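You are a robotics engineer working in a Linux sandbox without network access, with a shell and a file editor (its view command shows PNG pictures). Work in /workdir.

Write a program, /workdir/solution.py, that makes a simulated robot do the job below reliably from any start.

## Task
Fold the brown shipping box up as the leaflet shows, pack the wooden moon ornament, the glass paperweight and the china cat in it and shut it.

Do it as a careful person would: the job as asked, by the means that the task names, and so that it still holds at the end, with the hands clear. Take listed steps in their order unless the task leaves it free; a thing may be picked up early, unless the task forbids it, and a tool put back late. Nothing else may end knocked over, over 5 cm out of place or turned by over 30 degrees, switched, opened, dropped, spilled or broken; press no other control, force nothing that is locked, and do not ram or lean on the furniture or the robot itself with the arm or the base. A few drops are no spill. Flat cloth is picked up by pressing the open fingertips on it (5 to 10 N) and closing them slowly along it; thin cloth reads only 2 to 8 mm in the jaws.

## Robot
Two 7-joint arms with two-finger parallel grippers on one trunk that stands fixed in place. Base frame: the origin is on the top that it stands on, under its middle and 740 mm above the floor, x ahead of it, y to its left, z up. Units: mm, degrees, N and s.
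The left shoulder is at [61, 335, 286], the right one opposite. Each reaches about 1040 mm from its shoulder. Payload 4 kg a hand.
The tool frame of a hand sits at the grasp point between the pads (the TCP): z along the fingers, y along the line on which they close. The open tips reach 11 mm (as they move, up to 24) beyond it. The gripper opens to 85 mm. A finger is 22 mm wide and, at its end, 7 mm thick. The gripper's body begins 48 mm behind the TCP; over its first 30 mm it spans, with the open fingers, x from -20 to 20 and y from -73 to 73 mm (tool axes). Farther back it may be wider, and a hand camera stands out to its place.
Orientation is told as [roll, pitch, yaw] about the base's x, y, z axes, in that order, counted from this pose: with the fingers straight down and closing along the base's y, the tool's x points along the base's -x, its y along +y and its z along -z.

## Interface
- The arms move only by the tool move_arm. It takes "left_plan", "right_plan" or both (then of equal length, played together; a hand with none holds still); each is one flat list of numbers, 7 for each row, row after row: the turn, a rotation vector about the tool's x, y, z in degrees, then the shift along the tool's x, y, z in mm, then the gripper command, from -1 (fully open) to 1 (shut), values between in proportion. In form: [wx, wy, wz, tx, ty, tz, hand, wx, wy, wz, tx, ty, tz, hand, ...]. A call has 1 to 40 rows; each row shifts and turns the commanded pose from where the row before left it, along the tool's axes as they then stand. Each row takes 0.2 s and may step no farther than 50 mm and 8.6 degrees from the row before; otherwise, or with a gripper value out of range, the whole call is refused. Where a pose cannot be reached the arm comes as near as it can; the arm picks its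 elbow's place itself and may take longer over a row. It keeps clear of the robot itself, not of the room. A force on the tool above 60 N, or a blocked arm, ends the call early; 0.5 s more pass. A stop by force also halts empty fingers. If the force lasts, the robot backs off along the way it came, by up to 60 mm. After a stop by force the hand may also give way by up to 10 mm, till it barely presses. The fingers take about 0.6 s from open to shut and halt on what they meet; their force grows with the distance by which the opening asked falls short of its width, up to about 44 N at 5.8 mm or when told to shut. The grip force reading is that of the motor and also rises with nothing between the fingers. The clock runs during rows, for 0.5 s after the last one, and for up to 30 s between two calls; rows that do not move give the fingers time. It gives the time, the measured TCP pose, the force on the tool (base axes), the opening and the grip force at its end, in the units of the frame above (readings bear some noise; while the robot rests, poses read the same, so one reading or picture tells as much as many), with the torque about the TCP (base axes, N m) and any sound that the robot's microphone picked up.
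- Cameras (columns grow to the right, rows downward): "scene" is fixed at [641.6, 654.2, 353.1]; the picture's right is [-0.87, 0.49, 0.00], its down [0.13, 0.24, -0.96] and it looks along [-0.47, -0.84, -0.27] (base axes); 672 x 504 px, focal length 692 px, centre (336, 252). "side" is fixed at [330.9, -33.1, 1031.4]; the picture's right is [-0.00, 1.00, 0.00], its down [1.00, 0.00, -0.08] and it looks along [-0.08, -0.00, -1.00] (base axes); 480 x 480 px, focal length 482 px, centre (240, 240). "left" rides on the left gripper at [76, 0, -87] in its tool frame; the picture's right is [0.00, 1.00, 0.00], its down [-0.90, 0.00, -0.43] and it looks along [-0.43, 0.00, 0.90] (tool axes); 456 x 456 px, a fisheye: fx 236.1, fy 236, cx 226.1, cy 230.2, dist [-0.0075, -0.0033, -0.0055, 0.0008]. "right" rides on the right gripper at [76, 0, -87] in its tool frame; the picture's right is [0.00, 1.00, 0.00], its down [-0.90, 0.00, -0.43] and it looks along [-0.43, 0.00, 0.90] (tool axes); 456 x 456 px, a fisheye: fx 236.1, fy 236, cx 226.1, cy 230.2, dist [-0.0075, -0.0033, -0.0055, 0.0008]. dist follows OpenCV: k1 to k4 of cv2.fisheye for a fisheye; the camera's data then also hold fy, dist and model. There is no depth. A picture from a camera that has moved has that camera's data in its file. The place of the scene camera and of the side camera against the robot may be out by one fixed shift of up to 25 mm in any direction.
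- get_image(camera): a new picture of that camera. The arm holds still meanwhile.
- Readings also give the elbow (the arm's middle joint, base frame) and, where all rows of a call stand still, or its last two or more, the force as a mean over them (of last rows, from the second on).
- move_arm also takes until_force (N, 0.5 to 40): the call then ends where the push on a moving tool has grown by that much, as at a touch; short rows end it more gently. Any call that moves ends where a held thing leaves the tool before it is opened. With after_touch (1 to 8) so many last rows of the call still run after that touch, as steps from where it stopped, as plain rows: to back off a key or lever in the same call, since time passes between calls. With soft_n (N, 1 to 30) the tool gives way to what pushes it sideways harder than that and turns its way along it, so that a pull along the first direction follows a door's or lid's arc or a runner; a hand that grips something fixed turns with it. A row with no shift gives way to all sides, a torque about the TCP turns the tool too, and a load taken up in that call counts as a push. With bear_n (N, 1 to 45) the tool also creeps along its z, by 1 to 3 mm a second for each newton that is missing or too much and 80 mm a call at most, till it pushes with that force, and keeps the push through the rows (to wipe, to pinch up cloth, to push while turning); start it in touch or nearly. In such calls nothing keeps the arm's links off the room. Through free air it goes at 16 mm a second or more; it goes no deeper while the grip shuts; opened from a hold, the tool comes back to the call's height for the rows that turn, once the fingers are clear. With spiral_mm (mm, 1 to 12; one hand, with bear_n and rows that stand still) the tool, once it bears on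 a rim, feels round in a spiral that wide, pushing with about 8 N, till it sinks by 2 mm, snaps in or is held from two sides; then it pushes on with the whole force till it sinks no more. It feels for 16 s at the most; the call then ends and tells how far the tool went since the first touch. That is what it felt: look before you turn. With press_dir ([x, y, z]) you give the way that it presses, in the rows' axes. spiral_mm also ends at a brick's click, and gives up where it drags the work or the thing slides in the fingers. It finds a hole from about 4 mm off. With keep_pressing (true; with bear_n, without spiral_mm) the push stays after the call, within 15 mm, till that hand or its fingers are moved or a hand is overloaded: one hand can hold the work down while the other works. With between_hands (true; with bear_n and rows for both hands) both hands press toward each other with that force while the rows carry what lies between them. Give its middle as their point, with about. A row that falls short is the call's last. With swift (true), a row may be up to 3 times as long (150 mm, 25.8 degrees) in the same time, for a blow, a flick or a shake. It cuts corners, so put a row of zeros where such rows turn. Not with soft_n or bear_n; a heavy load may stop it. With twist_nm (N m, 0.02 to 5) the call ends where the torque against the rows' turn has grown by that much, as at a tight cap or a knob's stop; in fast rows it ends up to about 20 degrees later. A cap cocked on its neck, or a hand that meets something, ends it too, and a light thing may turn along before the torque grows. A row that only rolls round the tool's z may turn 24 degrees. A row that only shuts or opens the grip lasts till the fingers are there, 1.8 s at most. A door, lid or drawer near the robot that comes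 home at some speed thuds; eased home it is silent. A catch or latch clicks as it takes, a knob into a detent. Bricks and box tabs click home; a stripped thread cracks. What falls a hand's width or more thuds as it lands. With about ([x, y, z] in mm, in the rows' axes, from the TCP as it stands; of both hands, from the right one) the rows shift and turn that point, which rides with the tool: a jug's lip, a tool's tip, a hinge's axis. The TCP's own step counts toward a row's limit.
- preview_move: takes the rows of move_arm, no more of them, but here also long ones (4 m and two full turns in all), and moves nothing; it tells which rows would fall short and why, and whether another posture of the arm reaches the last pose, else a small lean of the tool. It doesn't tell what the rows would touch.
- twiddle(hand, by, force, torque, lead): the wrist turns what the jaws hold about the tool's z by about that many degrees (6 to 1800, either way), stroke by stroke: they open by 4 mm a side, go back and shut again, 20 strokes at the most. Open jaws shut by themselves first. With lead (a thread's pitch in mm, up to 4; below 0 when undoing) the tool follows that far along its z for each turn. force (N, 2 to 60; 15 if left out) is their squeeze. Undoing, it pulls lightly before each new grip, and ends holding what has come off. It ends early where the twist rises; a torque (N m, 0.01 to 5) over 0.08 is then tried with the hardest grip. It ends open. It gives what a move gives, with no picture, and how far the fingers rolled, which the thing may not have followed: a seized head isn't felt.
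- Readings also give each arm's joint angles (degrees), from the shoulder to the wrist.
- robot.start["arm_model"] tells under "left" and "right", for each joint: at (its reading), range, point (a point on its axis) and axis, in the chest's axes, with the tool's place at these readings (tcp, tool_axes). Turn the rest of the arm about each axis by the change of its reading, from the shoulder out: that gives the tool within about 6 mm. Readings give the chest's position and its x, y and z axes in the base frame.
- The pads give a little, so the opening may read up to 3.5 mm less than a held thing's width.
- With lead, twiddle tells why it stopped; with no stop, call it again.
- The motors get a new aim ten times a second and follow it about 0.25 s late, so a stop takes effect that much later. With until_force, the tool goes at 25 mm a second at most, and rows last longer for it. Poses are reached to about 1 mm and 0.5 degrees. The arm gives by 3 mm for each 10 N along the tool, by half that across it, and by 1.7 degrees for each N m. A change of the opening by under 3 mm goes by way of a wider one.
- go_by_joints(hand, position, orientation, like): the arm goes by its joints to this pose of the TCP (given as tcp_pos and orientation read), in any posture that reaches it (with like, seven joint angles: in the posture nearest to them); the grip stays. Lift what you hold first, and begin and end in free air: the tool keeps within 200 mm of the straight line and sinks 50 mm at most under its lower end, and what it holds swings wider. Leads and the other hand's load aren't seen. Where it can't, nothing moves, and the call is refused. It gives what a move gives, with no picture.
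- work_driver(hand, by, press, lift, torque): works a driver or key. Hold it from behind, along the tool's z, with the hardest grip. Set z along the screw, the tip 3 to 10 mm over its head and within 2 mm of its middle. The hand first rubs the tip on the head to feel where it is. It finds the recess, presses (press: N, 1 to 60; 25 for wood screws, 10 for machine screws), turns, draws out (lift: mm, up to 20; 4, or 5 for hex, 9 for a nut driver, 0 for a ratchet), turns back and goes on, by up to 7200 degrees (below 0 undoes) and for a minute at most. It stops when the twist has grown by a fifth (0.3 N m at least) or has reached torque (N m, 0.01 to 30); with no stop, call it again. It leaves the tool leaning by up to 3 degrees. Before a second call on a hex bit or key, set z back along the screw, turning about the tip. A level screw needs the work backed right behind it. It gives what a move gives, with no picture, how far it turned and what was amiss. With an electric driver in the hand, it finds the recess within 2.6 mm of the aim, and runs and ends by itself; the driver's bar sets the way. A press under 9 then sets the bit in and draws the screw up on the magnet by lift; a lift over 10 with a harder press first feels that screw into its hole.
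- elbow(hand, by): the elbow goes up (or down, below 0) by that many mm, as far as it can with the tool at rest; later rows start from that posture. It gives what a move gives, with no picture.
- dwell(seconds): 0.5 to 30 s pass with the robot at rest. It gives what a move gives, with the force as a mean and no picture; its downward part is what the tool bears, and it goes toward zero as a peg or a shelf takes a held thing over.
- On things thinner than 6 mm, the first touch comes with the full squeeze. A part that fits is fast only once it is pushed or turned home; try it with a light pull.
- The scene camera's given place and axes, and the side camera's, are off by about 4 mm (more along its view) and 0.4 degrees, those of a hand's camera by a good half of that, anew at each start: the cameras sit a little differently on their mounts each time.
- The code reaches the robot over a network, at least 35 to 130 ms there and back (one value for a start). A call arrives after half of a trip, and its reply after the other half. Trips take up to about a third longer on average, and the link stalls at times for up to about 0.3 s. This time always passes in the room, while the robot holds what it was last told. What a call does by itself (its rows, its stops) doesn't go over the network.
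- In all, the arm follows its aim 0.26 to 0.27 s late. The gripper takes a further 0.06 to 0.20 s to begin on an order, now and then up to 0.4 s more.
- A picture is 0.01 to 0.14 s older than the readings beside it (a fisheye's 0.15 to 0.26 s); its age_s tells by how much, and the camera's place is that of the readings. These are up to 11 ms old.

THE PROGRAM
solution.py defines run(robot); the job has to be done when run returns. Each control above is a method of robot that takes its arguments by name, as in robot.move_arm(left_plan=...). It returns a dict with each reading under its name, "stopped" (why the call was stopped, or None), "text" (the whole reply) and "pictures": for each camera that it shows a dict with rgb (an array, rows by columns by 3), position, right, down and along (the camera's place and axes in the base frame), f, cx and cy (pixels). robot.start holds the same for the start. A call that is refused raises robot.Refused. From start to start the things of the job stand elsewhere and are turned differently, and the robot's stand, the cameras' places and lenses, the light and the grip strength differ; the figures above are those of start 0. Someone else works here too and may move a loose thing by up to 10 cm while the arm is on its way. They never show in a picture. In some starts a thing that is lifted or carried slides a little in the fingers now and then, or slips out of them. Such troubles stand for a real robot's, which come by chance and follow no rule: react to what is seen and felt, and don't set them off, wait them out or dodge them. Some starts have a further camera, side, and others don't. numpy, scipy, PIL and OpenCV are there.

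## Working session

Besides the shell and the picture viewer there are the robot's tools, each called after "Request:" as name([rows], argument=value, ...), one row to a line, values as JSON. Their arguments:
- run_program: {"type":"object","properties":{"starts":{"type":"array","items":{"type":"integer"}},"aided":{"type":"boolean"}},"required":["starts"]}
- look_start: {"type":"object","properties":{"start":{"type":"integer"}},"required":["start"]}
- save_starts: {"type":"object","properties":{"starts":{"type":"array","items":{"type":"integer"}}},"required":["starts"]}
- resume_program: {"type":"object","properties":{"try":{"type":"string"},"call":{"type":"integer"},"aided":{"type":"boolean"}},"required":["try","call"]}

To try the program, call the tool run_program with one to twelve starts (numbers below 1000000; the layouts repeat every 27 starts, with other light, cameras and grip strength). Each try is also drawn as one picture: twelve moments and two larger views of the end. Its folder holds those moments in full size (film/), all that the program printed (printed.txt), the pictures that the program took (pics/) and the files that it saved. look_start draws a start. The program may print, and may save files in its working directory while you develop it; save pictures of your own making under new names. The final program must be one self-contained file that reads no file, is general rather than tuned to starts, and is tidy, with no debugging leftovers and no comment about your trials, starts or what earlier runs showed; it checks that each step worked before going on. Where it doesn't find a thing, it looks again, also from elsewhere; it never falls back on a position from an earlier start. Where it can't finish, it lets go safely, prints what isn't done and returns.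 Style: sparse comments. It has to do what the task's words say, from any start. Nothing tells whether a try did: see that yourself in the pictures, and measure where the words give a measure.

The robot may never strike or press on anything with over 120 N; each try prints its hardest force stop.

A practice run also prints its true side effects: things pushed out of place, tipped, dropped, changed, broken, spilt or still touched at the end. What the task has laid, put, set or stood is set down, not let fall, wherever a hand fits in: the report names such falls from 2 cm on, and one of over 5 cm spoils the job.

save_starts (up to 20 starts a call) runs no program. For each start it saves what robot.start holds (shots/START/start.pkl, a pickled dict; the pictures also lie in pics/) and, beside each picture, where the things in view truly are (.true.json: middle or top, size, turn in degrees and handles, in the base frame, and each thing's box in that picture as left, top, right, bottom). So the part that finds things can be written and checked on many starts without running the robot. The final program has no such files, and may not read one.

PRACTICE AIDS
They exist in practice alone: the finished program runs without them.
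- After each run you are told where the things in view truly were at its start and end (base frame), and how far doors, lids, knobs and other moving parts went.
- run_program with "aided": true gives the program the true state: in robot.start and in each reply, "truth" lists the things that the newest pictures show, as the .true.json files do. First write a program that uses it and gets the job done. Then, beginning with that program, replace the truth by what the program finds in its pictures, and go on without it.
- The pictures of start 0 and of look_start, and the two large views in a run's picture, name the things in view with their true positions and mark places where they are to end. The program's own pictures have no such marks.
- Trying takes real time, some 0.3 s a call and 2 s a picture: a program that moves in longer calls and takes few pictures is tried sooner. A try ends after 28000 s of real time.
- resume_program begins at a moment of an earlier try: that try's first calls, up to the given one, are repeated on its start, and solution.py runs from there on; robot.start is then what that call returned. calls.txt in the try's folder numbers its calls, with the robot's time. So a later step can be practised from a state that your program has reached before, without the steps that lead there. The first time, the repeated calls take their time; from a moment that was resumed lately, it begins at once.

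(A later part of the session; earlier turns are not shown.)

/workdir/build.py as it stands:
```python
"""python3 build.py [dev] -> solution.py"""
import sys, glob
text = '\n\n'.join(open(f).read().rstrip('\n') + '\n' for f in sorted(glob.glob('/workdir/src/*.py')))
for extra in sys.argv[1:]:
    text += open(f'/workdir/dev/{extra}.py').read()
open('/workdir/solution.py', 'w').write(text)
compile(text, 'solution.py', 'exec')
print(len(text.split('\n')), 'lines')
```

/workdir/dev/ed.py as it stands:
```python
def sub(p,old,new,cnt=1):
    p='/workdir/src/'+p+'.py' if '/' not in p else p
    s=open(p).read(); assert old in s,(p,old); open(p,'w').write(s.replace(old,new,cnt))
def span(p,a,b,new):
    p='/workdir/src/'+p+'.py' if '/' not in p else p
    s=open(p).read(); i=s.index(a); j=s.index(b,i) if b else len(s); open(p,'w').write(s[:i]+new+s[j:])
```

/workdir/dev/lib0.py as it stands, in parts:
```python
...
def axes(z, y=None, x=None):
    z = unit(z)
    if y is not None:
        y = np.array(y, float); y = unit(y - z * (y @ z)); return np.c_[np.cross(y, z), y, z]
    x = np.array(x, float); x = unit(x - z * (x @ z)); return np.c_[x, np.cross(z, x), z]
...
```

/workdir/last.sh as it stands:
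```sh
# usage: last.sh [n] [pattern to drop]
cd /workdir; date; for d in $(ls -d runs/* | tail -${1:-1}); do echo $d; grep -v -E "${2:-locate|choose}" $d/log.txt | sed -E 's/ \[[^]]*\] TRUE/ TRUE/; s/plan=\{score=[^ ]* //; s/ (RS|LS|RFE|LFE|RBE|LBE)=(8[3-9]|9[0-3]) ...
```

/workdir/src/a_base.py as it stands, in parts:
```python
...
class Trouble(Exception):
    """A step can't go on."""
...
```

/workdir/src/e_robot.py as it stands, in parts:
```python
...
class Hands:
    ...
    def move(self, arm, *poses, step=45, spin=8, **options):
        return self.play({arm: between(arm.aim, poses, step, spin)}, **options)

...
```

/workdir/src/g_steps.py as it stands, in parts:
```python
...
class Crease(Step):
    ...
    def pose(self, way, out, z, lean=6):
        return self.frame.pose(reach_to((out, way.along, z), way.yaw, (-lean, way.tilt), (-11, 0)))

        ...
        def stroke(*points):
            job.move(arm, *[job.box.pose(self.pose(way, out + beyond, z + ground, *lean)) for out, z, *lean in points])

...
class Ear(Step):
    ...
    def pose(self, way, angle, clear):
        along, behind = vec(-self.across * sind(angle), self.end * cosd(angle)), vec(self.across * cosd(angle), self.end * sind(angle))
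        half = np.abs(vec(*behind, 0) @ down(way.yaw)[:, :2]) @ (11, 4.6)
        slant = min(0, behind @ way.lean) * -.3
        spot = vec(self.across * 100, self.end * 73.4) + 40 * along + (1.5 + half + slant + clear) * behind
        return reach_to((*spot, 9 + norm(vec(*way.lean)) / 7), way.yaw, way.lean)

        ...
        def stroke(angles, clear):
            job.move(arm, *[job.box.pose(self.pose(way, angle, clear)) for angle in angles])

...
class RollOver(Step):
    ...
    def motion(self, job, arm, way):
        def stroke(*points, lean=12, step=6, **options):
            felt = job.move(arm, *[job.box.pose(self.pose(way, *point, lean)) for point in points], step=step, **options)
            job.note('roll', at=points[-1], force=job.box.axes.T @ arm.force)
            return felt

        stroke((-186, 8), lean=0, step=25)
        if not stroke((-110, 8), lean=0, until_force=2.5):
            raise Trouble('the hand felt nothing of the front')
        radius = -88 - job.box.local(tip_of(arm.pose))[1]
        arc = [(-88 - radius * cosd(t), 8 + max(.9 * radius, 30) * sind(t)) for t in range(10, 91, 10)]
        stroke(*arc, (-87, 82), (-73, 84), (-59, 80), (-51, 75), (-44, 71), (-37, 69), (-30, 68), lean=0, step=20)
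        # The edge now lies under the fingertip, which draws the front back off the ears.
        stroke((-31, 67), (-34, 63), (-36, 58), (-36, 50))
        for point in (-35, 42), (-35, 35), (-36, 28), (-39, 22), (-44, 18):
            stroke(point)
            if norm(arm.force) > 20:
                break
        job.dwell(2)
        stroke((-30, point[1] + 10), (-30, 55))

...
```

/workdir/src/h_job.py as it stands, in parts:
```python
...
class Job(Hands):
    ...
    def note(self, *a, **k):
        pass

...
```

```bash
cd /workdir; sh last.sh 1 "locate|choose|options"
```

```text
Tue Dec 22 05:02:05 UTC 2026
runs/074_start58
#264 0s plan step=raising the front margin=20.0 side=1 work={hand=-1 yaw=90 lean=10} help={spot=(40,50) yaw=0 lean=(14,-14)}} 
#283 507s front edge y=-168 force=6.4 push=4.9 ground=0.36 
#295 526s DONE raising the front TRUE [212 -52 -170.0 FW=49 WT=1 IW=1]
#295 526s plan step=rolling the front over margin=14.3 side=1 work={x=0 yaw=-90 tilt=-24} help={spot=(0,100) yaw=90 lean=(-14,14)}} 
#319 566s roll at=(-186,8) force=(0,-0,-1) TRUE [212 -52 -170.0 FW=49 WT=1 IW=1]
#320 570s roll at=(-110,8) force=(0,-1,0) TRUE [212 -52 -170.0 FW=79 WT=3 IW=3]
#320 570s PRINT While rolling the front over: the hand felt nothing of the front.
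#325 574s FAILED rolling the front over TRUE [212 -53 -170.0 FW=49 WT=1 IW=1]
#325 574s plan step=rolling the front over margin=15.5 side=1 work={x=-15 yaw=-90 tilt=-24} help={spot=(0,100) yaw=90 lean=(-14,14)}} 
#336 595s roll at=(-186,8) force=(-0,-0,-1) TRUE [212 -53 -170.0 FW=49 WT=1 IW=1]
#337 597s roll at=(-110,8) force=(1,-0,-0) TRUE [212 -53 -170.0 FW=50 WT=1 IW=1]
#338 601s roll at=(-30,68) force=(-0,-1,3) TRUE [212 -53 -170.0 RFE=100 LFE=100 FW=91 WT=56 IW=11]
#339 603s roll at=(-36,50) force=(-0,1,3) TRUE [212 -53 -170.0 FW=78 WT=88 IW=11]
#340 605s roll at=(-35,42) force=(-0,1,7) TRUE [212 -53 -170.0 FW=78 WT=93 IW=14]
#341 606s roll at=(-35,35) force=(-2,-1,9) TRUE [212 -53 -170.0 FW=80 WT=85 IW=29]
#342 608s roll at=(-36,28) force=(0,0,8) TRUE [212 -53 -170.0 FW=82 WT=76 IW=50]
#343 609s roll at=(-39,22) force=(-0,4,4) TRUE [212 -53 -170.0 FW=85 WT=75 IW=63]
#344 611s roll at=(-44,18) force=(-1,6,1) TRUE [212 -52 -170.0 FW=87 WT=77 IW=70]
#346 616s roll at=(-30,55) force=(-0,0,1) TRUE [212 -52 -170.0 FW=51 WT=48 IW=38]
#351 621s DONE rolling the front over TRUE [212 -53 -170.0 FW=51 WT=48 IW=38]
#351 621s plan step=locking the front margin=20.0 side=1 work={x=0 yaw=180 tilt=-24} help={spot=(0,58) yaw=180 lean=(-14,14)}} 
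#366 646s roll at=(-86,34) force=(-0,-2,-1) gap=42.0 TRUE [212 -53 -170.0 FW=90 WT=48 IW=38]
#368 650s roll at=(-62,50) force=(-0,-1,2) gap=42.6 TRUE [212 -53 -170.0 FW=83 WT=58 IW=39]
#369 652s roll at=(-38,47) force=(0,-2,1) gap=43.0 TRUE [212 -53 -170.0 FW=86 WT=57 IW=43]
#370 654s roll at=(-39,35) force=(-1,-0,2) gap=42.4 TRUE [212 -53 -170.0 FW=85 WT=69 IW=48]
#371 655s roll at=(-43,18) force=(-0,1,2) gap=42.9 TRUE [212 -53 -170.0 FW=86 WT=78 IW=61]
#372 657s roll at=(-49,5) force=(0,3,1) gap=42.9 TRUE [212 -53 -170.0 FW=88 WT=88 IW=65]
#373 658s roll at=(-53,4) force=(-1,4,-1) gap=36.7 TRUE [212 -53 -170.0 FW=88 WT=88 IW=70]
#374 660s roll at=(-57,4) force=(-1,4,-2) gap=29.0 TRUE [212 -53 -170.0 FW=88 WT=88 IW=74]
#375 661s roll at=(-68,6) force=(-2,0,1) gap=9.2 TRUE [212 -52 -170.0 FW=90 WT=71 IW=109]
#376 662s roll at=(-68,6) force=(-3,-1,1) gap=9.2 TRUE [212 -52 -170.0 FW=90 WT=71 IW=109]
#380 668s move_arm heard: click, click
#384 673s rim z=52.4 force=(-2,2,26) clicks=2 TRUE [213 -52 -170.0 FW=91 WT=84 IW=95]
#389 678s DONE locking the front TRUE [213 -52 -170.0 FW=89 WT=84 IW=94]
#389 678s END TRUE [213 -52 -170.0 FW=89 WT=84 IW=94] cpu 40
```

```bash
cd /workdir/dev; cat > e.py <<'E'
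from ed import *
sub('g_steps', """            felt = job.move(arm, *[job.box.pose(self.pose(way, *point, lean)) for point in points], step=step, **options)
            job.note('roll', at=points[-1], force=job.box.axes.T @ arm.force)
            return felt
""", """            job.move(arm, *[job.box.pose(self.pose(way, *point, lean)) for point in points], step=step, **options)
            job.note('roll', at=points[-1], force=job.box.axes.T @ arm.force)
""")
sub('g_steps', """        if not stroke((-110, 8), lean=0, until_force=2.5):
            raise Trouble('the hand felt nothing of the front')
""", """        stroke((-126, 8), lean=0, until_force=2.5)
""")
E
python3 e.py; cd ..; python3 build.py patch
```

```text
2404 lines
```

Request:
run_program(starts=[73,77,58,61,63,64,65,66,67], aided=true)

```text
start 73: the program ran to its end; ended at 1270 s after 807 calls; force stops 0; side effects: none; picture: runs/075_start73/film.png
truly, at the start (base frame, mm): brown shipping box middle [107.0, -170.0, 2.0], turned 167.0 degrees; wooden moon ornament middle [119.0, -602.0, 14.0], turned 57.0 degrees; brown shipping box inside top [107.0, -172.0, 3.0], turned 167.0 degrees; glass paperweight middle [28.0, -689.0, 16.0], turned -34.0 degrees; china cat middle [231.0, -551.0, 14.0], turned -31.0 degrees; leaflet middle [403.0, -212.0, 133.0], turned -93.0 degrees; brown shipping box left front ear middle [248.0, -97.0, 2.0], turned to -0.0 degrees (shut 90.0, open 0.0); brown shipping box left side middle [226.0, -196.0, 2.0], turned to 0.0 degrees (shut 90.0, open 0.0)
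truly, at the end (base frame, mm): brown shipping box middle [331.0, 189.0, 2.0], turned 52.0 degrees; wooden moon ornament middle [310.0, 133.0, 17.0], turned -37.0 degrees; brown shipping box inside top [330.0, 190.0, 3.0], turned 52.0 degrees; glass paperweight middle [380.0, 224.0, 19.0], turned -137.0 degrees; china cat middle [303.0, 211.0, 17.0], turned -43.0 degrees; leaflet middle [403.0, -212.0, 133.0], turned -93.0 degrees; brown shipping box lid middle [328.0, 192.0, 43.0], turned to 92.1 degrees (shut 90.0, open 0.0); brown shipping box wall top middle [390.0, 144.0, 46.0], turned to 91.6 degrees (shut 90.0, open 0.0); brown shipping box inner wall middle [387.0, 147.0, 24.0], turned to 87.5 degrees (shut 90.0, open 0.0); brown shipping box lid flap middle [382.0, 150.0, 22.0], turned to 97.9 degrees (shut 90.0, open 0.0); brown shipping box front wall middle [392.0, 142.0, 24.0], turned to 89.4 degrees (shut 90.0, open 0.0); brown shipping box left lid wing middle [271.0, 115.0, 26.0], turned to 87.6 degrees (shut 90.0, open 0.0); brown shipping box left front ear middle [347.0, 88.0, 24.0], turned to 89.6 degrees (shut 90.0, open 0.0); brown shipping box left side middle [271.0, 111.0, 24.0], turned to 89.8 degrees (shut 90.0, open 0.0); brown shipping box back wall middle [271.0, 236.0, 24.0], turned to 90.5 degrees (shut 90.0, open 0.0); brown shipping box left back ear middle [228.0, 175.0, 24.0], turned to 90.0 degrees (shut 90.0, open 0.0)
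truly, parts that move: brown shipping box left front ear turns from 90 (shut) to 0 (open) degrees: -0 at the start, -52.6 to 148.6 on the way, 89.6 at the end; brown shipping box left side turns from 90 (shut) to 0 (open) degrees: 0 at the start, 0 to 152.8 on the way, 89.8 at the end; brown shipping box left back ear turns from 90 (shut) to 0 (open) degrees: 0 at the start, -52.5 to 155.1 on the way, 90 at the end; brown shipping box left lid wing turns from 90 (shut) to 0 (open) degrees: 0 at the start, 0 to 108.1 on the way, 87.6 at the end; brown shipping box front wall turns from 90 (shut) to 0 (open) degrees: -0 at the start, -0.1 to 90.7 on the way, 89.4 at the end; brown shipping box wall top turns from 90 (shut) to 0 (open) degrees: -0 at the start, -0.2 to 97.3 on the way, 91.6 at the end; brown shipping box inner wall turns from 90 (shut) to 0 (open) degrees: 0 at the start, 0 to 108.8 on the way, 87.5 at the end; brown shipping box back wall turns from 90 (shut) to 0 (open) degrees: -0 at the start, -0.2 to 90.6 on the way, 90.5 at the end
The box is folded, packed and shut.

start 77: the program ran to its end; ended at 1564 s after 905 calls; force stops 1, the hardest at 60 N; side effects: none; picture: runs/075_start77/film.png
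truly, at the start (base frame, mm): brown shipping box middle [10.0, 166.0, 2.0], turned -173.0 degrees; wooden moon ornament middle [216.0, -253.0, 14.0], turned -92.0 degrees; brown shipping box inside top [10.0, 164.0, 3.0], turned -173.0 degrees; glass paperweight middle [237.0, -141.0, 16.0], turned 67.0 degrees; china cat middle [77.0, -180.0, 14.0], turned 15.0 degrees; leaflet middle [359.0, 133.0, 133.0], turned -87.0 degrees; brown shipping box left back ear middle [142.0, 82.0, 2.0], turned to 0.0 degrees (shut 90.0, open 0.0); brown shipping box left side middle [131.0, 180.0, 2.0], turned to 0.0 degrees (shut 90.0, open 0.0); brown shipping box left lid wing middle [144.0, -16.0, 2.0], turned to 0.0 degrees (shut 90.0, open 0.0); brown shipping box left front ear middle [118.0, 281.0, 2.0], turned to -0.0 degrees (shut 90.0, open 0.0); leaflet middle [424.0, -610.0, 133.0], turned -90.0 degrees
truly, at the end (base frame, mm): brown shipping box middle [238.0, -205.0, 2.0], turned 132.0 degrees; wooden moon ornament middle [286.0, -232.0, 17.0], turned -48.0 degrees; brown shipping box inside top [237.0, -206.0, 3.0], turned 132.0 degrees; glass paperweight middle [218.0, -153.0, 19.0], turned -112.0 degrees; china cat middle [215.0, -223.0, 17.0], turned 123.0 degrees; leaflet middle [359.0, 133.0, 133.0], turned -87.0 degrees; brown shipping box wall top middle [293.0, -156.0, 47.0], turned to 80.8 degrees (shut 90.0, open 0.0); brown shipping box lid middle [234.0, -208.0, 43.0], turned to 92.1 degrees (shut 90.0, open 0.0); brown shipping box inner wall middle [290.0, -159.0, 26.0], turned to 98.1 degrees (shut 90.0, open 0.0); brown shipping box front wall middle [295.0, -154.0, 24.0], turned to 89.4 degrees (shut 90.0, open 0.0); brown shipping box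 left front ear middle [340.0, -209.0, 24.0], turned to 89.6 degrees (shut 90.0, open 0.0); brown shipping box lid flap middle [285.0, -163.0, 22.0], turned to 97.5 degrees (shut 90.0, open 0.0); brown shipping box right front ear middle [245.0, -104.0, 24.0], turned to 89.6 degrees (shut 90.0, open 0.0); brown shipping box left lid wing middle [299.0, -278.0, 26.0], turned to 87.6 degrees (shut 90.0, open 0.0); brown shipping box left side middle [304.0, -279.0, 24.0], turned to 89.7 degrees (shut 90.0, open 0.0); brown shipping box right lid wing middle [173.0, -136.0, 26.0], turned to 87.6 degrees (shut 90.0, open 0.0)
truly, parts that move: brown shipping box left back ear turns from 90 (shut) to 0 (open) degrees: 0 at the start, -52.8 to 149.8 on the way, 89.2 at the end; brown shipping box left side turns from 90 (shut) to 0 (open) degrees: 0 at the start, 0 to 152.8 on the way, 89.7 at the end; brown shipping box left lid wing turns from 90 (shut) to 0 (open) degrees: 0 at the start, 0 to 95.6 on the way, 87.6 at the end; brown shipping box left front ear turns from 90 (shut) to 0 (open) degrees: -0 at the start, -52.8 to 165.5 on the way, 89.6 at the end; brown shipping box lid flap turns from 90 (shut) to 0 (open) degrees: 0 at the start, 0 to 172 on the way, 97.5 at the end; brown shipping box lid turns from 90 (shut) to 0 (open) degrees: 0 at the start, -7.6 to 92.1 on the way, 92.1 at the end; brown shipping box right lid wing turns from 90 (shut) to 0 (open) degrees: 0 at the start, 0 to 108 on the way, 87.6 at the end; brown shipping box back wall turns from 90 (shut) to 0 (open) degrees: -0 at the start, -10 to 87.4 on the way, 85 at the end
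While setting the glass paperweight aside: stopped in row 11 (left hand): the held thing left the tool; the commanded pose is now the measured one.
While locking the front: stopped in row 2 (left hand): the force on the tool passed its limit at 60 N (the readings are from after the stop); the commanded pose is now the measured one.
Looking again, as the box was moved.
The box is folded, packed and shut.

start 58: the program ran to its end; ended at 1354 s after 812 calls; force stops 0; side effects: none; picture: runs/075_start58/film.png
truly, at the start (base frame, mm): brown shipping box middle [154.0, 132.0, 2.0], turned -10.0 degrees; wooden moon ornament middle [91.0, 579.0, 14.0], turned 130.0 degrees; brown shipping box inside top [155.0, 133.0, 3.0], turned -10.0 degrees; glass paperweight middle [19.0, 476.0, 16.0], turned 49.0 degrees; china cat middle [206.0, 512.0, 14.0], turned -51.0 degrees; brown shipping box right front ear middle [257.0, 11.0, 2.0], turned to -0.0 degrees (shut 90.0, open 0.0); brown shipping box right side middle [274.0, 111.0, 2.0], turned to 0.0 degrees (shut 90.0, open 0.0); brown shipping box right back ear middle [290.0, 209.0, 2.0], turned to 0.0 degrees (shut 90.0, open 0.0); brown shipping box lid flap middle [201.0, 411.0, 2.0], turned to 0.0 degrees (shut 90.0, open 0.0); brown shipping box front wall middle [138.0, 34.0, 2.0], turned to -0.0 degrees (shut 90.0, open 0.0); brown shipping box wall top middle [133.0, 8.0, 2.0], turned to -0.0 degrees (shut 90.0, open 0.0); brown shipping box inner wall middle [129.0, -17.0, 2.0], turned to 0.0 degrees (shut 90.0, open 0.0); brown shipping box right lid wing middle [297.0, 307.0, 2.0], turned to 0.0 degrees (shut 90.0, open 0.0); small dome middle [215.0, 845.0, 26.0], turned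 90.0 degrees; model tree middle [135.0, 770.0, 22.0], turned 90.0 degrees; brown shipping box back wall middle [171.0, 230.0, 2.0], turned to -0.0 degrees (shut 90.0, open 0.0)
truly, at the end (base frame, mm): brown shipping box middle [238.0, 106.0, 2.0], turned 180.0 degrees; wooden moon ornament middle [295.0, 122.0, 17.0], turned 0.0 degrees; brown shipping box inside top [238.0, 104.0, 3.0], turned 180.0 degrees; glass paperweight middle [185.0, 122.0, 19.0], turned -26.0 degrees; china cat middle [240.0, 72.0, 17.0], turned -177.0 degrees; brown shipping box wall top middle [238.0, 179.0, 46.0], turned to 94.6 degrees (shut 90.0, open 0.0); brown shipping box left front ear middle [308.0, 179.0, 24.0], turned to 89.6 degrees (shut 90.0, open 0.0); brown shipping box lid middle [238.0, 101.0, 43.0], turned to 92.3 degrees (shut 90.0, open 0.0); brown shipping box left lid wing middle [333.0, 103.0, 26.0], turned to 87.6 degrees (shut 90.0, open 0.0); brown shipping box left side middle [337.0, 106.0, 24.0], turned to 89.7 degrees (shut 90.0, open 0.0); brown shipping box front wall middle [238.0, 183.0, 24.0], turned to 89.4 degrees (shut 90.0, open 0.0); brown shipping box inner wall middle [238.0, 176.0, 24.0], turned to 84.5 degrees (shut 90.0, open 0.0); brown shipping box lid flap middle [238.0, 169.0, 22.0], turned to 98.3 degrees (shut 90.0, open 0.0); brown shipping box left back ear middle [312.0, 33.0, 24.0], turned to 90.1 degrees (shut 90.0, open 0.0); brown shipping box right front ear middle [167.0, 179.0, 24.0], turned to 89.6 degrees (shut 90.0, open 0.0); brown shipping box back wall middle [238.0, 30.0, 24.0], turned to 90.5 degrees (shut 90.0, open 0.0)
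truly, parts that move: brown shipping box right front ear turns from 90 (shut) to 0 (open) degrees: -0 at the start, -65.7 to 154.9 on the way, 89.6 at the end; brown shipping box right side turns from 90 (shut) to 0 (open) degrees: 0 at the start, 0 to 156.7 on the way, 89.9 at the end; brown shipping box right back ear turns from 90 (shut) to 0 (open) degrees: 0 at the start, -65.7 to 159.4 on the way, 90.6 at the end; brown shipping box lid flap turns from 90 (shut) to 0 (open) degrees: 0 at the start, 0 to 172 on the way, 98.3 at the end; brown shipping box front wall turns from 90 (shut) to 0 (open) degrees: -0 at the start, -0.2 to 91.4 on the way, 89.4 at the end; brown shipping box wall top turns from 90 (shut) to 0 (open) degrees: -0 at the start, -0 to 97.3 on the way, 94.6 at the end; brown shipping box inner wall turns from 90 (shut) to 0 (open) degrees: 0 at the start, 0 to 109 on the way, 84.5 at the end; brown shipping box right lid wing turns from 90 (shut) to 0 (open) degrees: 0 at the start, 0 to 94.9 on the way, 87.6 at the end
Looking again, as there is no free way for the hands.
The box is folded, packed and shut.

start 61: the program ran to its end; ended at 1520 s after 960 calls; force stops 0; side effects: none; picture: runs/075_start61/film.png
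truly, at the start (base frame, mm): brown shipping box middle [95.0, -178.0, 2.0], turned -172.0 degrees; wooden moon ornament middle [90.0, -566.0, 14.0], turned 3.0 degrees; brown shipping box inside top [95.0, -179.0, 3.0], turned -172.0 degrees; glass paperweight middle [257.0, -647.0, 16.0], turned -28.0 degrees; china cat middle [47.0, -660.0, 14.0], turned -49.0 degrees; leaflet middle [400.0, -163.0, 133.0], turned -93.0 degrees; model tree middle [115.0, -820.0, 22.0], turned -90.0 degrees; wide tower middle [195.0, -820.0, 47.0], turned -90.0 degrees; small dome middle [35.0, -895.0, 26.0], turned -90.0 degrees; large dome middle [115.0, -895.0, 30.0], turned -90.0 degrees; short tower middle [195.0, -895.0, 28.0], turned -90.0 degrees; brown shipping box lid flap middle [135.0, -458.0, 2.0], turned to 0.0 degrees (shut 90.0, open 0.0); brown shipping box left side middle [215.0, -160.0, 2.0], turned to 0.0 degrees (shut 90.0, open 0.0); tall tower middle [275.0, -895.0, 39.0], turned -90.0 degrees; brown shipping box left front ear middle [201.0, -60.0, 2.0], turned to -0.0 degrees (shut 90.0, open 0.0); small dome middle [35.0, -970.0, 26.0], turned -90.0 degrees
truly, at the end (base frame, mm): brown shipping box middle [225.0, 136.0, 2.0], turned -129.0 degrees; wooden moon ornament middle [249.0, 190.0, 17.0], turned -40.0 degrees; brown shipping box inside top [226.0, 135.0, 3.0], turned -129.0 degrees; glass paperweight middle [177.0, 101.0, 19.0], turned -100.0 degrees; china cat middle [254.0, 119.0, 17.0], turned 34.0 degrees; leaflet middle [400.0, -163.0, 133.0], turned -93.0 degrees; brown shipping box lid middle [229.0, 134.0, 43.0], turned to 92.4 degrees (shut 90.0, open 0.0); brown shipping box left back ear middle [328.0, 147.0, 24.0], turned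 to 89.9 degrees (shut 90.0, open 0.0); brown shipping box left lid wing middle [287.0, 209.0, 26.0], turned to 87.6 degrees (shut 90.0, open 0.0); brown shipping box left side middle [288.0, 213.0, 24.0], turned to 89.5 degrees (shut 90.0, open 0.0); brown shipping box back wall middle [284.0, 88.0, 24.0], turned to 90.5 degrees (shut 90.0, open 0.0); brown shipping box wall top middle [168.0, 183.0, 47.0], turned to 87.2 degrees (shut 90.0, open 0.0); brown shipping box left front ear middle [213.0, 238.0, 24.0], turned to 89.6 degrees (shut 90.0, open 0.0); brown shipping box inner wall middle [171.0, 181.0, 25.0], turned to 91.9 degrees (shut 90.0, open 0.0); brown shipping box lid flap middle [176.0, 176.0, 22.0], turned to 98.1 degrees (shut 90.0, open 0.0); brown shipping box front wall middle [165.0, 185.0, 24.0], turned to 89.3 degrees (shut 90.0, open 0.0)
truly, parts that move: brown shipping box lid flap turns from 90 (shut) to 0 (open) degrees: 0 at the start, 0 to 172 on the way, 98.1 at the end; brown shipping box left side turns from 90 (shut) to 0 (open) degrees: 0 at the start, 0 to 151.8 on the way, 89.5 at the end; brown shipping box left front ear turns from 90 (shut) to 0 (open) degrees: -0 at the start, -49.3 to 169.6 on the way, 89.6 at the end; brown shipping box left lid wing turns from 90 (shut) to 0 (open) degrees: 0 at the start, 0 to 95.7 on the way, 87.6 at the end; brown shipping box lid turns from 90 (shut) to 0 (open) degrees: 0 at the start, -0.8 to 92.4 on the way, 92.4 at the end; brown shipping box left back ear turns from 90 (shut) to 0 (open) degrees: 0 at the start, -49.2 to 149.2 on the way, 89.9 at the end; brown shipping box back wall turns from 90 (shut) to 0 (open) degrees: -0 at the start, -0.3 to 90.6 on the way, 90.5 at the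 end; brown shipping box right lid wing turns from 90 (shut) to 0 (open) degrees: 0 at the start, 0 to 105.5 on the way, 87.6 at the end
Looking again, as a finger came down on the wall.
While packing the china cat: it was moved.
The box is folded, packed and shut.

start 63: the program ran to its end; ended at 1496 s after 935 calls; force stops 0; side effects: none; picture: runs/075_start63/film.png
truly, at the start (base frame, mm): brown shipping box middle [189.0, 147.0, 2.0], turned -19.0 degrees; wooden moon ornament middle [40.0, 613.0, 14.0], turned 53.0 degrees; brown shipping box inside top [189.0, 148.0, 3.0], turned -19.0 degrees; glass paperweight middle [227.0, 727.0, 16.0], turned -92.0 degrees; china cat middle [152.0, 585.0, 14.0], turned -78.0 degrees; wide tower middle [105.0, 820.0, 47.0], turned 90.0 degrees; tall tower middle [25.0, 895.0, 39.0], turned 90.0 degrees; short tower middle [105.0, 895.0, 28.0], turned 90.0 degrees; model tree middle [185.0, 820.0, 22.0], turned 90.0 degrees; brown shipping box right side middle [304.0, 107.0, 2.0], turned to 0.0 degrees (shut 90.0, open 0.0); brown shipping box right back ear middle [336.0, 201.0, 2.0], turned to 0.0 degrees (shut 90.0, open 0.0); large dome middle [185.0, 895.0, 30.0], turned 90.0 degrees; brown shipping box right front ear middle [271.0, 11.0, 2.0], turned to -0.0 degrees (shut 90.0, open 0.0); large dome middle [185.0, 970.0, 30.0], turned 90.0 degrees; brown shipping box right lid wing middle [358.0, 296.0, 2.0], turned to 0.0 degrees (shut 90.0, open 0.0); leaflet middle [-174.0, 960.0, 133.0], turned 90.0 degrees
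truly, at the end (base frame, mm): brown shipping box middle [229.0, 43.0, 2.0], turned 171.0 degrees; wooden moon ornament middle [286.0, 52.0, 17.0], turned -9.0 degrees; brown shipping box inside top [229.0, 42.0, 3.0], turned 171.0 degrees; glass paperweight middle [177.0, 68.0, 19.0], turned -93.0 degrees; china cat middle [217.0, 14.0, 17.0], turned 154.0 degrees; brown shipping box wall top middle [241.0, 116.0, 47.0], turned to 87.0 degrees (shut 90.0, open 0.0); brown shipping box left front ear middle [310.0, 105.0, 24.0], turned to 89.6 degrees (shut 90.0, open 0.0); brown shipping box front wall middle [241.0, 119.0, 24.0], turned to 89.4 degrees (shut 90.0, open 0.0); brown shipping box inner wall middle [240.0, 112.0, 25.0], turned to 92.1 degrees (shut 90.0, open 0.0); brown shipping box lid flap middle [239.0, 106.0, 22.0], turned to 97.6 degrees (shut 90.0, open 0.0); brown shipping box lid middle [228.0, 39.0, 43.0], turned to 92.3 degrees (shut 90.0, open 0.0); brown shipping box left back ear middle [291.0, -41.0, 24.0], turned to 90.0 degrees (shut 90.0, open 0.0); brown shipping box left lid wing middle [323.0, 26.0, 26.0], turned to 87.6 degrees (shut 90.0, open 0.0); brown shipping box left side middle [327.0, 28.0, 24.0], turned to 89.9 degrees (shut 90.0, open 0.0); brown shipping box right front ear middle [171.0, 127.0, 24.0], turned to 89.6 degrees (shut 90.0, open 0.0); brown shipping box back wall middle [217.0, -32.0, 24.0], turned to 90.5 degrees (shut 90.0, open 0.0)
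truly, parts that move: brown shipping box right side turns from 90 (shut) to 0 (open) degrees: 0 at the start, 0 to 151.3 on the way, 89.4 at the end; brown shipping box right back ear turns from 90 (shut) to 0 (open) degrees: 0 at the start, -47.1 to 151.2 on the way, 90 at the end; brown shipping box right front ear turns from 90 (shut) to 0 (open) degrees: -0 at the start, -47.2 to 155.6 on the way, 89.6 at the end; brown shipping box right lid wing turns from 90 (shut) to 0 (open) degrees: 0 at the start, 0 to 103.5 on the way, 87.6 at the end; brown shipping box lid flap turns from 90 (shut) to 0 (open) degrees: 0 at the start, 0 to 170.7 on the way, 97.6 at the end; brown shipping box lid turns from 90 (shut) to 0 (open) degrees: 0 at the start, -2 to 92.3 on the way, 92.3 at the end; brown shipping box left lid wing turns from 90 (shut) to 0 (open) degrees: 0 at the start, 0 to 95.2 on the way, 87.6 at the end; brown shipping box back wall turns from 90 (shut) to 0 (open) degrees: -0 at the start, -0.6 to 90.6 on the way, 90.5 at the end
While locking the front: the inner wall jammed.
While packing the glass paperweight: it was moved.
The box is folded, packed and shut.

start 64: the program ran to its end; ended at 1502 s after 884 calls; force stops 1, the hardest at 60 N; side effects: none; picture: runs/075_start64/film.png
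truly, at the start (base frame, mm): brown shipping box middle [60.0, -170.0, 2.0], turned -166.0 degrees; wooden moon ornament middle [203.0, -507.0, 14.0], turned 47.0 degrees; brown shipping box inside top [60.0, -171.0, 3.0], turned -166.0 degrees; glass paperweight middle [90.0, -595.0, 16.0], turned 66.0 degrees; china cat middle [-13.0, -582.0, 14.0], turned 134.0 degrees; leaflet middle [389.0, -129.0, 133.0], turned -77.0 degrees; leaflet middle [424.0, -910.0, 133.0], turned -90.0 degrees; tall tower middle [225.0, -845.0, 39.0], turned -90.0 degrees; wide tower middle [145.0, -770.0, 47.0], turned -90.0 degrees; short tower middle [145.0, -845.0, 28.0], turned -90.0 degrees; brown shipping box lid flap middle [127.0, -444.0, 2.0], turned to 0.0 degrees (shut 90.0, open 0.0); brown shipping box left lid wing middle [215.0, -334.0, 2.0], turned to 0.0 degrees (shut 90.0, open 0.0); model tree middle [65.0, -770.0, 22.0], turned -90.0 degrees
truly, at the end (base frame, mm): brown shipping box middle [449.0, 259.0, 2.0], turned 91.0 degrees; wooden moon ornament middle [116.0, 250.0, 24.0], turned -139.0 degrees; brown shipping box inside top [447.0, 259.0, 3.0], turned 91.0 degrees; glass paperweight middle [90.0, -595.0, 16.0], turned 66.0 degrees; china cat middle [-13.0, -582.0, 14.0], turned 134.0 degrees; brown shipping box lid flap middle [246.0, 254.0, 140.0], turned to 94.7 degrees (shut 90.0, open 0.0); brown shipping box left lid wing middle [294.0, 149.0, 91.0], turned to 46.1 degrees (shut 90.0, open 0.0); brown shipping box lid middle [286.0, 255.0, 80.0], turned to 0.4 degrees (shut 90.0, open 0.0); leaflet middle [411.0, -69.0, 133.0], turned -85.0 degrees; brown shipping box right lid wing middle [290.0, 361.0, 92.0], turned to 51.1 degrees (shut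 90.0, open 0.0); brown shipping box left back ear middle [375.0, 184.0, 24.0], turned to 85.7 degrees (shut 90.0, open 0.0); brown shipping box back wall middle [355.0, 257.0, 17.0], turned to 41.9 degrees (shut 90.0, open 0.0); brown shipping box left side middle [451.0, 160.0, 24.0], turned to 89.7 degrees (shut 90.0, open 0.0); brown shipping box right back ear middle [373.0, 331.0, 24.0], turned to 87.3 degrees (shut 90.0, open 0.0); brown shipping box wall top middle [522.0, 261.0, 47.0], turned to 83.7 degrees (shut 90.0, open 0.0); brown shipping box left front ear middle [524.0, 190.0, 24.0], turned to 89.6 degrees (shut 90.0, open 0.0)
truly, parts that move: brown shipping box lid flap turns from 90 (shut) to 0 (open) degrees: 0 at the start, 0 to 169.7 on the way, 94.7 at the end; brown shipping box left lid wing turns from 90 (shut) to 0 (open) degrees: 0 at the start, 0 to 87.4 on the way, 46.1 at the end; brown shipping box left back ear turns from 90 (shut) to 0 (open) degrees: 0 at the start, -36.8 to 147.8 on the way, 85.7 at the end; brown shipping box left side turns from 90 (shut) to 0 (open) degrees: 0 at the start, 0 to 148.6 on the way, 89.7 at the end; brown shipping box left front ear turns from 90 (shut) to 0 (open) degrees: -0 at the start, -36.8 to 165.4 on the way, 89.6 at the end; brown shipping box back wall turns from 90 (shut) to 0 (open) degrees: -0 at the start, -0.4 to 87.9 on the way, 41.9 at the end; brown shipping box front wall turns from 90 (shut) to 0 (open) degrees: -0 at the start, -0 to 92.7 on the way, 89.4 at the end; brown shipping box wall top turns from 90 (shut) to 0 (open) degrees: -0 at the start, -0 to 98.4 on the way, 83.7 at the end
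While folding the right front ear in: a pose was out of reach.
While locking the front: the inner wall would not come to the front.
While locking the front: the inner wall would not come to the front.
While packing the wooden moon ornament: stopped in row 7 (right hand): the force on the tool passed its limit at 60 N (the readings are from after the stop); the commanded pose is now the measured one.
Looking again, as it was not where it was last seen.
While packing the wooden moon ornament: the fingers missed it.
While packing the wooden moon ornament: the fingers missed it.
While packing the wooden moon ornament: the fingers missed it.
While packing the wooden moon ornament: the fingers missed it.
Stopped, as repeated tries failed. Not done: packing the wooden moon ornament, packing the glass paperweight, packing the china cat, creasing the lid, tucking the wings in, shutting the lid.

start 65: the program ran to its end; ended at 1411 s after 962 calls; force stops 0; side effects: none; picture: runs/075_start65/film.png
truly, at the start (base frame, mm): brown shipping box middle [145.0, 152.0, 2.0], turned 9.0 degrees; wooden moon ornament middle [3.0, 560.0, 14.0], turned 106.0 degrees; brown shipping box inside top [144.0, 154.0, 3.0], turned 9.0 degrees; glass paperweight middle [175.0, 494.0, 16.0], turned -104.0 degrees; china cat middle [152.0, 636.0, 14.0], turned 42.0 degrees; wide tower middle [5.0, 820.0, 47.0], turned 90.0 degrees; model tree middle [85.0, 820.0, 22.0], turned 90.0 degrees; brown shipping box right front ear middle [280.0, 70.0, 2.0], turned to -0.0 degrees (shut 90.0, open 0.0); large dome middle [85.0, 895.0, 30.0], turned 90.0 degrees; short tower middle [5.0, 895.0, 28.0], turned 90.0 degrees; small dome middle [165.0, 895.0, 26.0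], turned 90.0 degrees; tall tower middle [-75.0, 895.0, 39.0], turned 90.0 degrees; brown shipping box right side middle [265.0, 171.0, 2.0], turned to 0.0 degrees (shut 90.0, open 0.0); large dome middle [85.0, 970.0, 30.0], turned 90.0 degrees; small dome middle [165.0, 970.0, 26.0], turned 90.0 degrees; brown shipping box wall top middle [164.0, 29.0, 2.0], turned to -0.0 degrees (shut 90.0, open 0.0)
truly, at the end (base frame, mm): brown shipping box middle [150.0, -124.0, 2.0], turned 179.0 degrees; wooden moon ornament middle [206.0, -108.0, 17.0], turned -1.0 degrees; brown shipping box inside top [150.0, -125.0, 3.0], turned 179.0 degrees; glass paperweight middle [96.0, -107.0, 19.0], turned -134.0 degrees; china cat middle [147.0, -153.0, 17.0], turned -7.0 degrees; brown shipping box left lid wing middle [245.0, -127.0, 26.0], turned to 87.6 degrees (shut 90.0, open 0.0); brown shipping box left side middle [249.0, -125.0, 24.0], turned to 89.9 degrees (shut 90.0, open 0.0); brown shipping box left back ear middle [223.0, -198.0, 24.0], turned to 89.6 degrees (shut 90.0, open 0.0); brown shipping box lid middle [150.0, -129.0, 43.0], turned to 92.7 degrees (shut 90.0, open 0.0); brown shipping box left front ear middle [221.0, -51.0, 24.0], turned to 89.6 degrees (shut 90.0, open 0.0); brown shipping box wall top middle [151.0, -50.0, 46.0], turned to 92.0 degrees (shut 90.0, open 0.0); brown shipping box back wall middle [149.0, -200.0, 24.0], turned to 90.1 degrees (shut 90.0, open 0.0); brown shipping box inner wall middle [151.0, -54.0, 24.0], turned to 87.1 degrees (shut 90.0, open 0.0); brown shipping box lid flap middle [151.0, -60.0, 22.0], turned to 97.0 degrees (shut 90.0, open 0.0); brown shipping box front wall middle [151.0, -47.0, 24.0], turned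 to 89.4 degrees (shut 90.0, open 0.0); brown shipping box right back ear middle [76.0, -196.0, 24.0], turned to 89.6 degrees (shut 90.0, open 0.0)
truly, parts that move: brown shipping box right front ear turns from 90 (shut) to 0 (open) degrees: -0 at the start, -60.4 to 156.6 on the way, 89.6 at the end; brown shipping box right side turns from 90 (shut) to 0 (open) degrees: 0 at the start, 0 to 155.1 on the way, 89.9 at the end; brown shipping box wall top turns from 90 (shut) to 0 (open) degrees: -0 at the start, -0.1 to 97.3 on the way, 92 at the end; brown shipping box right lid wing turns from 90 (shut) to 0 (open) degrees: 0 at the start, 0 to 100.6 on the way, 87.6 at the end; brown shipping box lid flap turns from 90 (shut) to 0 (open) degrees: 0 at the start, 0 to 169.7 on the way, 97 at the end; brown shipping box lid turns from 90 (shut) to 0 (open) degrees: 0 at the start, -0.7 to 92.7 on the way, 92.7 at the end; brown shipping box right back ear turns from 90 (shut) to 0 (open) degrees: 0 at the start, -60.4 to 164.4 on the way, 89.6 at the end; brown shipping box inner wall turns from 90 (shut) to 0 (open) degrees: 0 at the start, 0 to 109.4 on the way, 87.1 at the end
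Looking again, as there is no room for it.
The box is folded, packed and shut.

start 66: the program ran to its end; ended at 1304 s after 759 calls; force stops 0; side effects: none; picture: runs/075_start66/film.png
truly, at the start (base frame, mm): brown shipping box middle [106.0, -154.0, 2.0], turned 179.0 degrees; wooden moon ornament middle [296.0, -585.0, 14.0], turned 103.0 degrees; brown shipping box inside top [106.0, -156.0, 3.0], turned 179.0 degrees; glass paperweight middle [135.0, -581.0, 16.0], turned -175.0 degrees; china cat middle [49.0, -558.0, 14.0], turned -64.0 degrees; brown shipping box left front ear middle [229.0, -53.0, 2.0], turned to -0.0 degrees (shut 90.0, open 0.0); leaflet middle [391.0, -297.0, 133.0], turned -94.0 degrees; brown shipping box left side middle [228.0, -155.0, 2.0], turned to 0.0 degrees (shut 90.0, open 0.0); brown shipping box inner wall middle [108.0, -3.0, 2.0], turned to 0.0 degrees (shut 90.0, open 0.0); brown shipping box wall top middle [108.0, -29.0, 2.0], turned to -0.0 degrees (shut 90.0, open 0.0); brown shipping box front wall middle [107.0, -55.0, 2.0], turned to -0.0 degrees (shut 90.0, open 0.0); brown shipping box left back ear middle [227.0, -254.0, 2.0], turned to 0.0 degrees (shut 90.0, open 0.0); brown shipping box left lid wing middle [216.0, -351.0, 2.0], turned to 0.0 degrees (shut 90.0, open 0.0); brown shipping box lid flap middle [104.0, -437.0, 2.0], turned to 0.0 degrees (shut 90.0, open 0.0); brown shipping box back wall middle [105.0, -253.0, 2.0], turned to -0.0 degrees (shut 90.0, open 0.0); brown shipping box lid middle [105.0, -347.0, 2.0], turned to 0.0 degrees (shut 90.0, open 0.0)
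truly, at the end (base frame, mm): brown shipping box middle [401.0, 133.0, 2.0], turned 120.0 degrees; wooden moon ornament middle [445.0, 87.0, 17.0], turned -150.0 degrees; brown shipping box inside top [399.0, 132.0, 3.0], turned 120.0 degrees; china cat middle [370.0, 119.0, 17.0], turned -67.0 degrees; leaflet middle [391.0, -297.0, 133.0], turned -94.0 degrees; brown shipping box lid middle [397.0, 131.0, 44.0], turned to 91.8 degrees (shut 90.0, open 0.0); brown shipping box right lid wing middle [351.0, 214.0, 26.0], turned to 87.6 degrees (shut 90.0, open 0.0); brown shipping box right back ear middle [300.0, 160.0, 24.0], turned to 90.0 degrees (shut 90.0, open 0.0); brown shipping box right side middle [351.0, 218.0, 24.0], turned to 89.8 degrees (shut 90.0, open 0.0); brown shipping box wall top middle [464.0, 170.0, 47.0], turned to 90.8 degrees (shut 90.0, open 0.0); brown shipping box back wall middle [335.0, 94.0, 24.0], turned to 90.5 degrees (shut 90.0, open 0.0); brown shipping box right front ear middle [429.0, 231.0, 24.0], turned to 89.6 degrees (shut 90.0, open 0.0); brown shipping box lid flap middle [455.0, 165.0, 23.0], turned to 99.6 degrees (shut 90.0, open 0.0); brown shipping box inner wall middle [461.0, 168.0, 24.0], turned to 88.3 degrees (shut 90.0, open 0.0); brown shipping box front wall middle [467.0, 172.0, 24.0], turned to 89.3 degrees (shut 90.0, open 0.0); brown shipping box left back ear middle [375.0, 32.0, 24.0], turned to 90.0 degrees (shut 90.0, open 0.0)
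truly, parts that move: brown shipping box left front ear turns from 90 (shut) to 0 (open) degrees: -0 at the start, -45.5 to 152.4 on the way, 89.6 at the end; brown shipping box left side turns from 90 (shut) to 0 (open) degrees: 0 at the start, 0 to 150.8 on the way, 89.4 at the end; brown shipping box inner wall turns from 90 (shut) to 0 (open) degrees: 0 at the start, 0 to 109.8 on the way, 88.3 at the end; brown shipping box wall top turns from 90 (shut) to 0 (open) degrees: -0 at the start, -0.2 to 93.6 on the way, 90.8 at the end; brown shipping box front wall turns from 90 (shut) to 0 (open) degrees: -0 at the start, -0 to 90.8 on the way, 89.3 at the end; brown shipping box left back ear turns from 90 (shut) to 0 (open) degrees: 0 at the start, -45.4 to 155.4 on the way, 90 at the end; brown shipping box left lid wing turns from 90 (shut) to 0 (open) degrees: 0 at the start, 0 to 105.3 on the way, 87.6 at the end; brown shipping box lid flap turns from 90 (shut) to 0 (open) degrees: 0 at the start, 0 to 172 on the way, 99.6 at the end
While packing the china cat: it was moved.
The box is folded, packed and shut.

start 67: the program ran to its end; ended at 1080 s after 637 calls; force stops 0; side effects: none; picture: runs/075_start67/film.png
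truly, at the start (base frame, mm): brown shipping box middle [225.0, -194.0, 2.0], turned -10.0 degrees; wooden moon ornament middle [220.0, 197.0, 14.0], turned -29.0 degrees; brown shipping box inside top [225.0, -193.0, 3.0], turned -10.0 degrees; glass paperweight middle [215.0, 316.0, 16.0], turned 15.0 degrees; china cat middle [309.0, 184.0, 14.0], turned 172.0 degrees; brown shipping box right lid wing middle [368.0, -20.0, 2.0], turned to 0.0 degrees (shut 90.0, open 0.0); brown shipping box right back ear middle [361.0, -117.0, 2.0], turned to 0.0 degrees (shut 90.0, open 0.0); brown shipping box lid middle [257.0, -4.0, 2.0], turned to -0.0 degrees (shut 90.0, open 0.0); brown shipping box back wall middle [241.0, -96.0, 2.0], turned to -0.0 degrees (shut 90.0, open 0.0); brown shipping box lid flap middle [272.0, 85.0, 2.0], turned to 0.0 degrees (shut 90.0, open 0.0); small dome middle [265.0, 495.0, 26.0], turned 90.0 degrees; brown shipping box right side middle [345.0, -215.0, 2.0], turned to 0.0 degrees (shut 90.0, open 0.0); model tree middle [185.0, 420.0, 22.0], turned 90.0 degrees; small dome middle [265.0, 570.0, 26.0], turned 90.0 degrees; brown shipping box left lid wing middle [148.0, 18.0, 2.0], turned to 0.0 degrees (shut 90.0, open 0.0); large dome middle [185.0, 495.0, 30.0], turned 90.0 degrees
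truly, at the end (base frame, mm): brown shipping box middle [286.0, -35.0, 2.0], turned 178.0 degrees; wooden moon ornament middle [344.0, -22.0, 17.0], turned -2.0 degrees; brown shipping box inside top [286.0, -37.0, 3.0], turned 178.0 degrees; glass paperweight middle [230.0, -16.0, 19.0], turned 12.0 degrees; china cat middle [281.0, -69.0, 17.0], turned 159.0 degrees; brown shipping box left back ear middle [357.0, -111.0, 24.0], turned to 90.0 degrees (shut 90.0, open 0.0); brown shipping box wall top middle [289.0, 38.0, 47.0], turned to 90.8 degrees (shut 90.0, open 0.0); brown shipping box back wall middle [284.0, -112.0, 24.0], turned to 90.5 degrees (shut 90.0, open 0.0); brown shipping box lid middle [286.0, -40.0, 43.0], turned to 92.3 degrees (shut 90.0, open 0.0); brown shipping box left lid wing middle [381.0, -41.0, 26.0], turned to 87.6 degrees (shut 90.0, open 0.0); brown shipping box front wall middle [289.0, 41.0, 24.0], turned to 89.4 degrees (shut 90.0, open 0.0); brown shipping box right back ear middle [210.0, -106.0, 24.0], turned to 90.0 degrees (shut 90.0, open 0.0); brown shipping box left front ear middle [360.0, 35.0, 24.0], turned to 89.6 degrees (shut 90.0, open 0.0); brown shipping box left side middle [385.0, -39.0, 24.0], turned to 89.8 degrees (shut 90.0, open 0.0); brown shipping box inner wall middle [289.0, 34.0, 24.0], turned to 88.3 degrees (shut 90.0, open 0.0); brown shipping box lid flap middle [289.0, 28.0, 22.0], turned to 98.4 degrees (shut 90.0, open 0.0)
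truly, parts that move: brown shipping box right lid wing turns from 90 (shut) to 0 (open) degrees: 0 at the start, 0 to 95.3 on the way, 87.6 at the end; brown shipping box right back ear turns from 90 (shut) to 0 (open) degrees: 0 at the start, -39.7 to 148.9 on the way, 90 at the end; brown shipping box lid turns from 90 (shut) to 0 (open) degrees: -0 at the start, -0.9 to 92.3 on the way, 92.3 at the end; brown shipping box back wall turns from 90 (shut) to 0 (open) degrees: -0 at the start, -0.7 to 90.6 on the way, 90.5 at the end; brown shipping box lid flap turns from 90 (shut) to 0 (open) degrees: 0 at the start, 0 to 170.5 on the way, 98.4 at the end; brown shipping box right side turns from 90 (shut) to 0 (open) degrees: 0 at the start, 0 to 149.4 on the way, 89.7 at the end; brown shipping box left lid wing turns from 90 (shut) to 0 (open) degrees: 0 at the start, 0 to 102.4 on the way, 87.6 at the end; brown shipping box right front ear turns from 90 (shut) to 0 (open) degrees: -0 at the start, -39.7 to 152.9 on the way, 89.6 at the end
While packing the wooden moon ornament: it was moved.
The box is folded, packed and shut.
```

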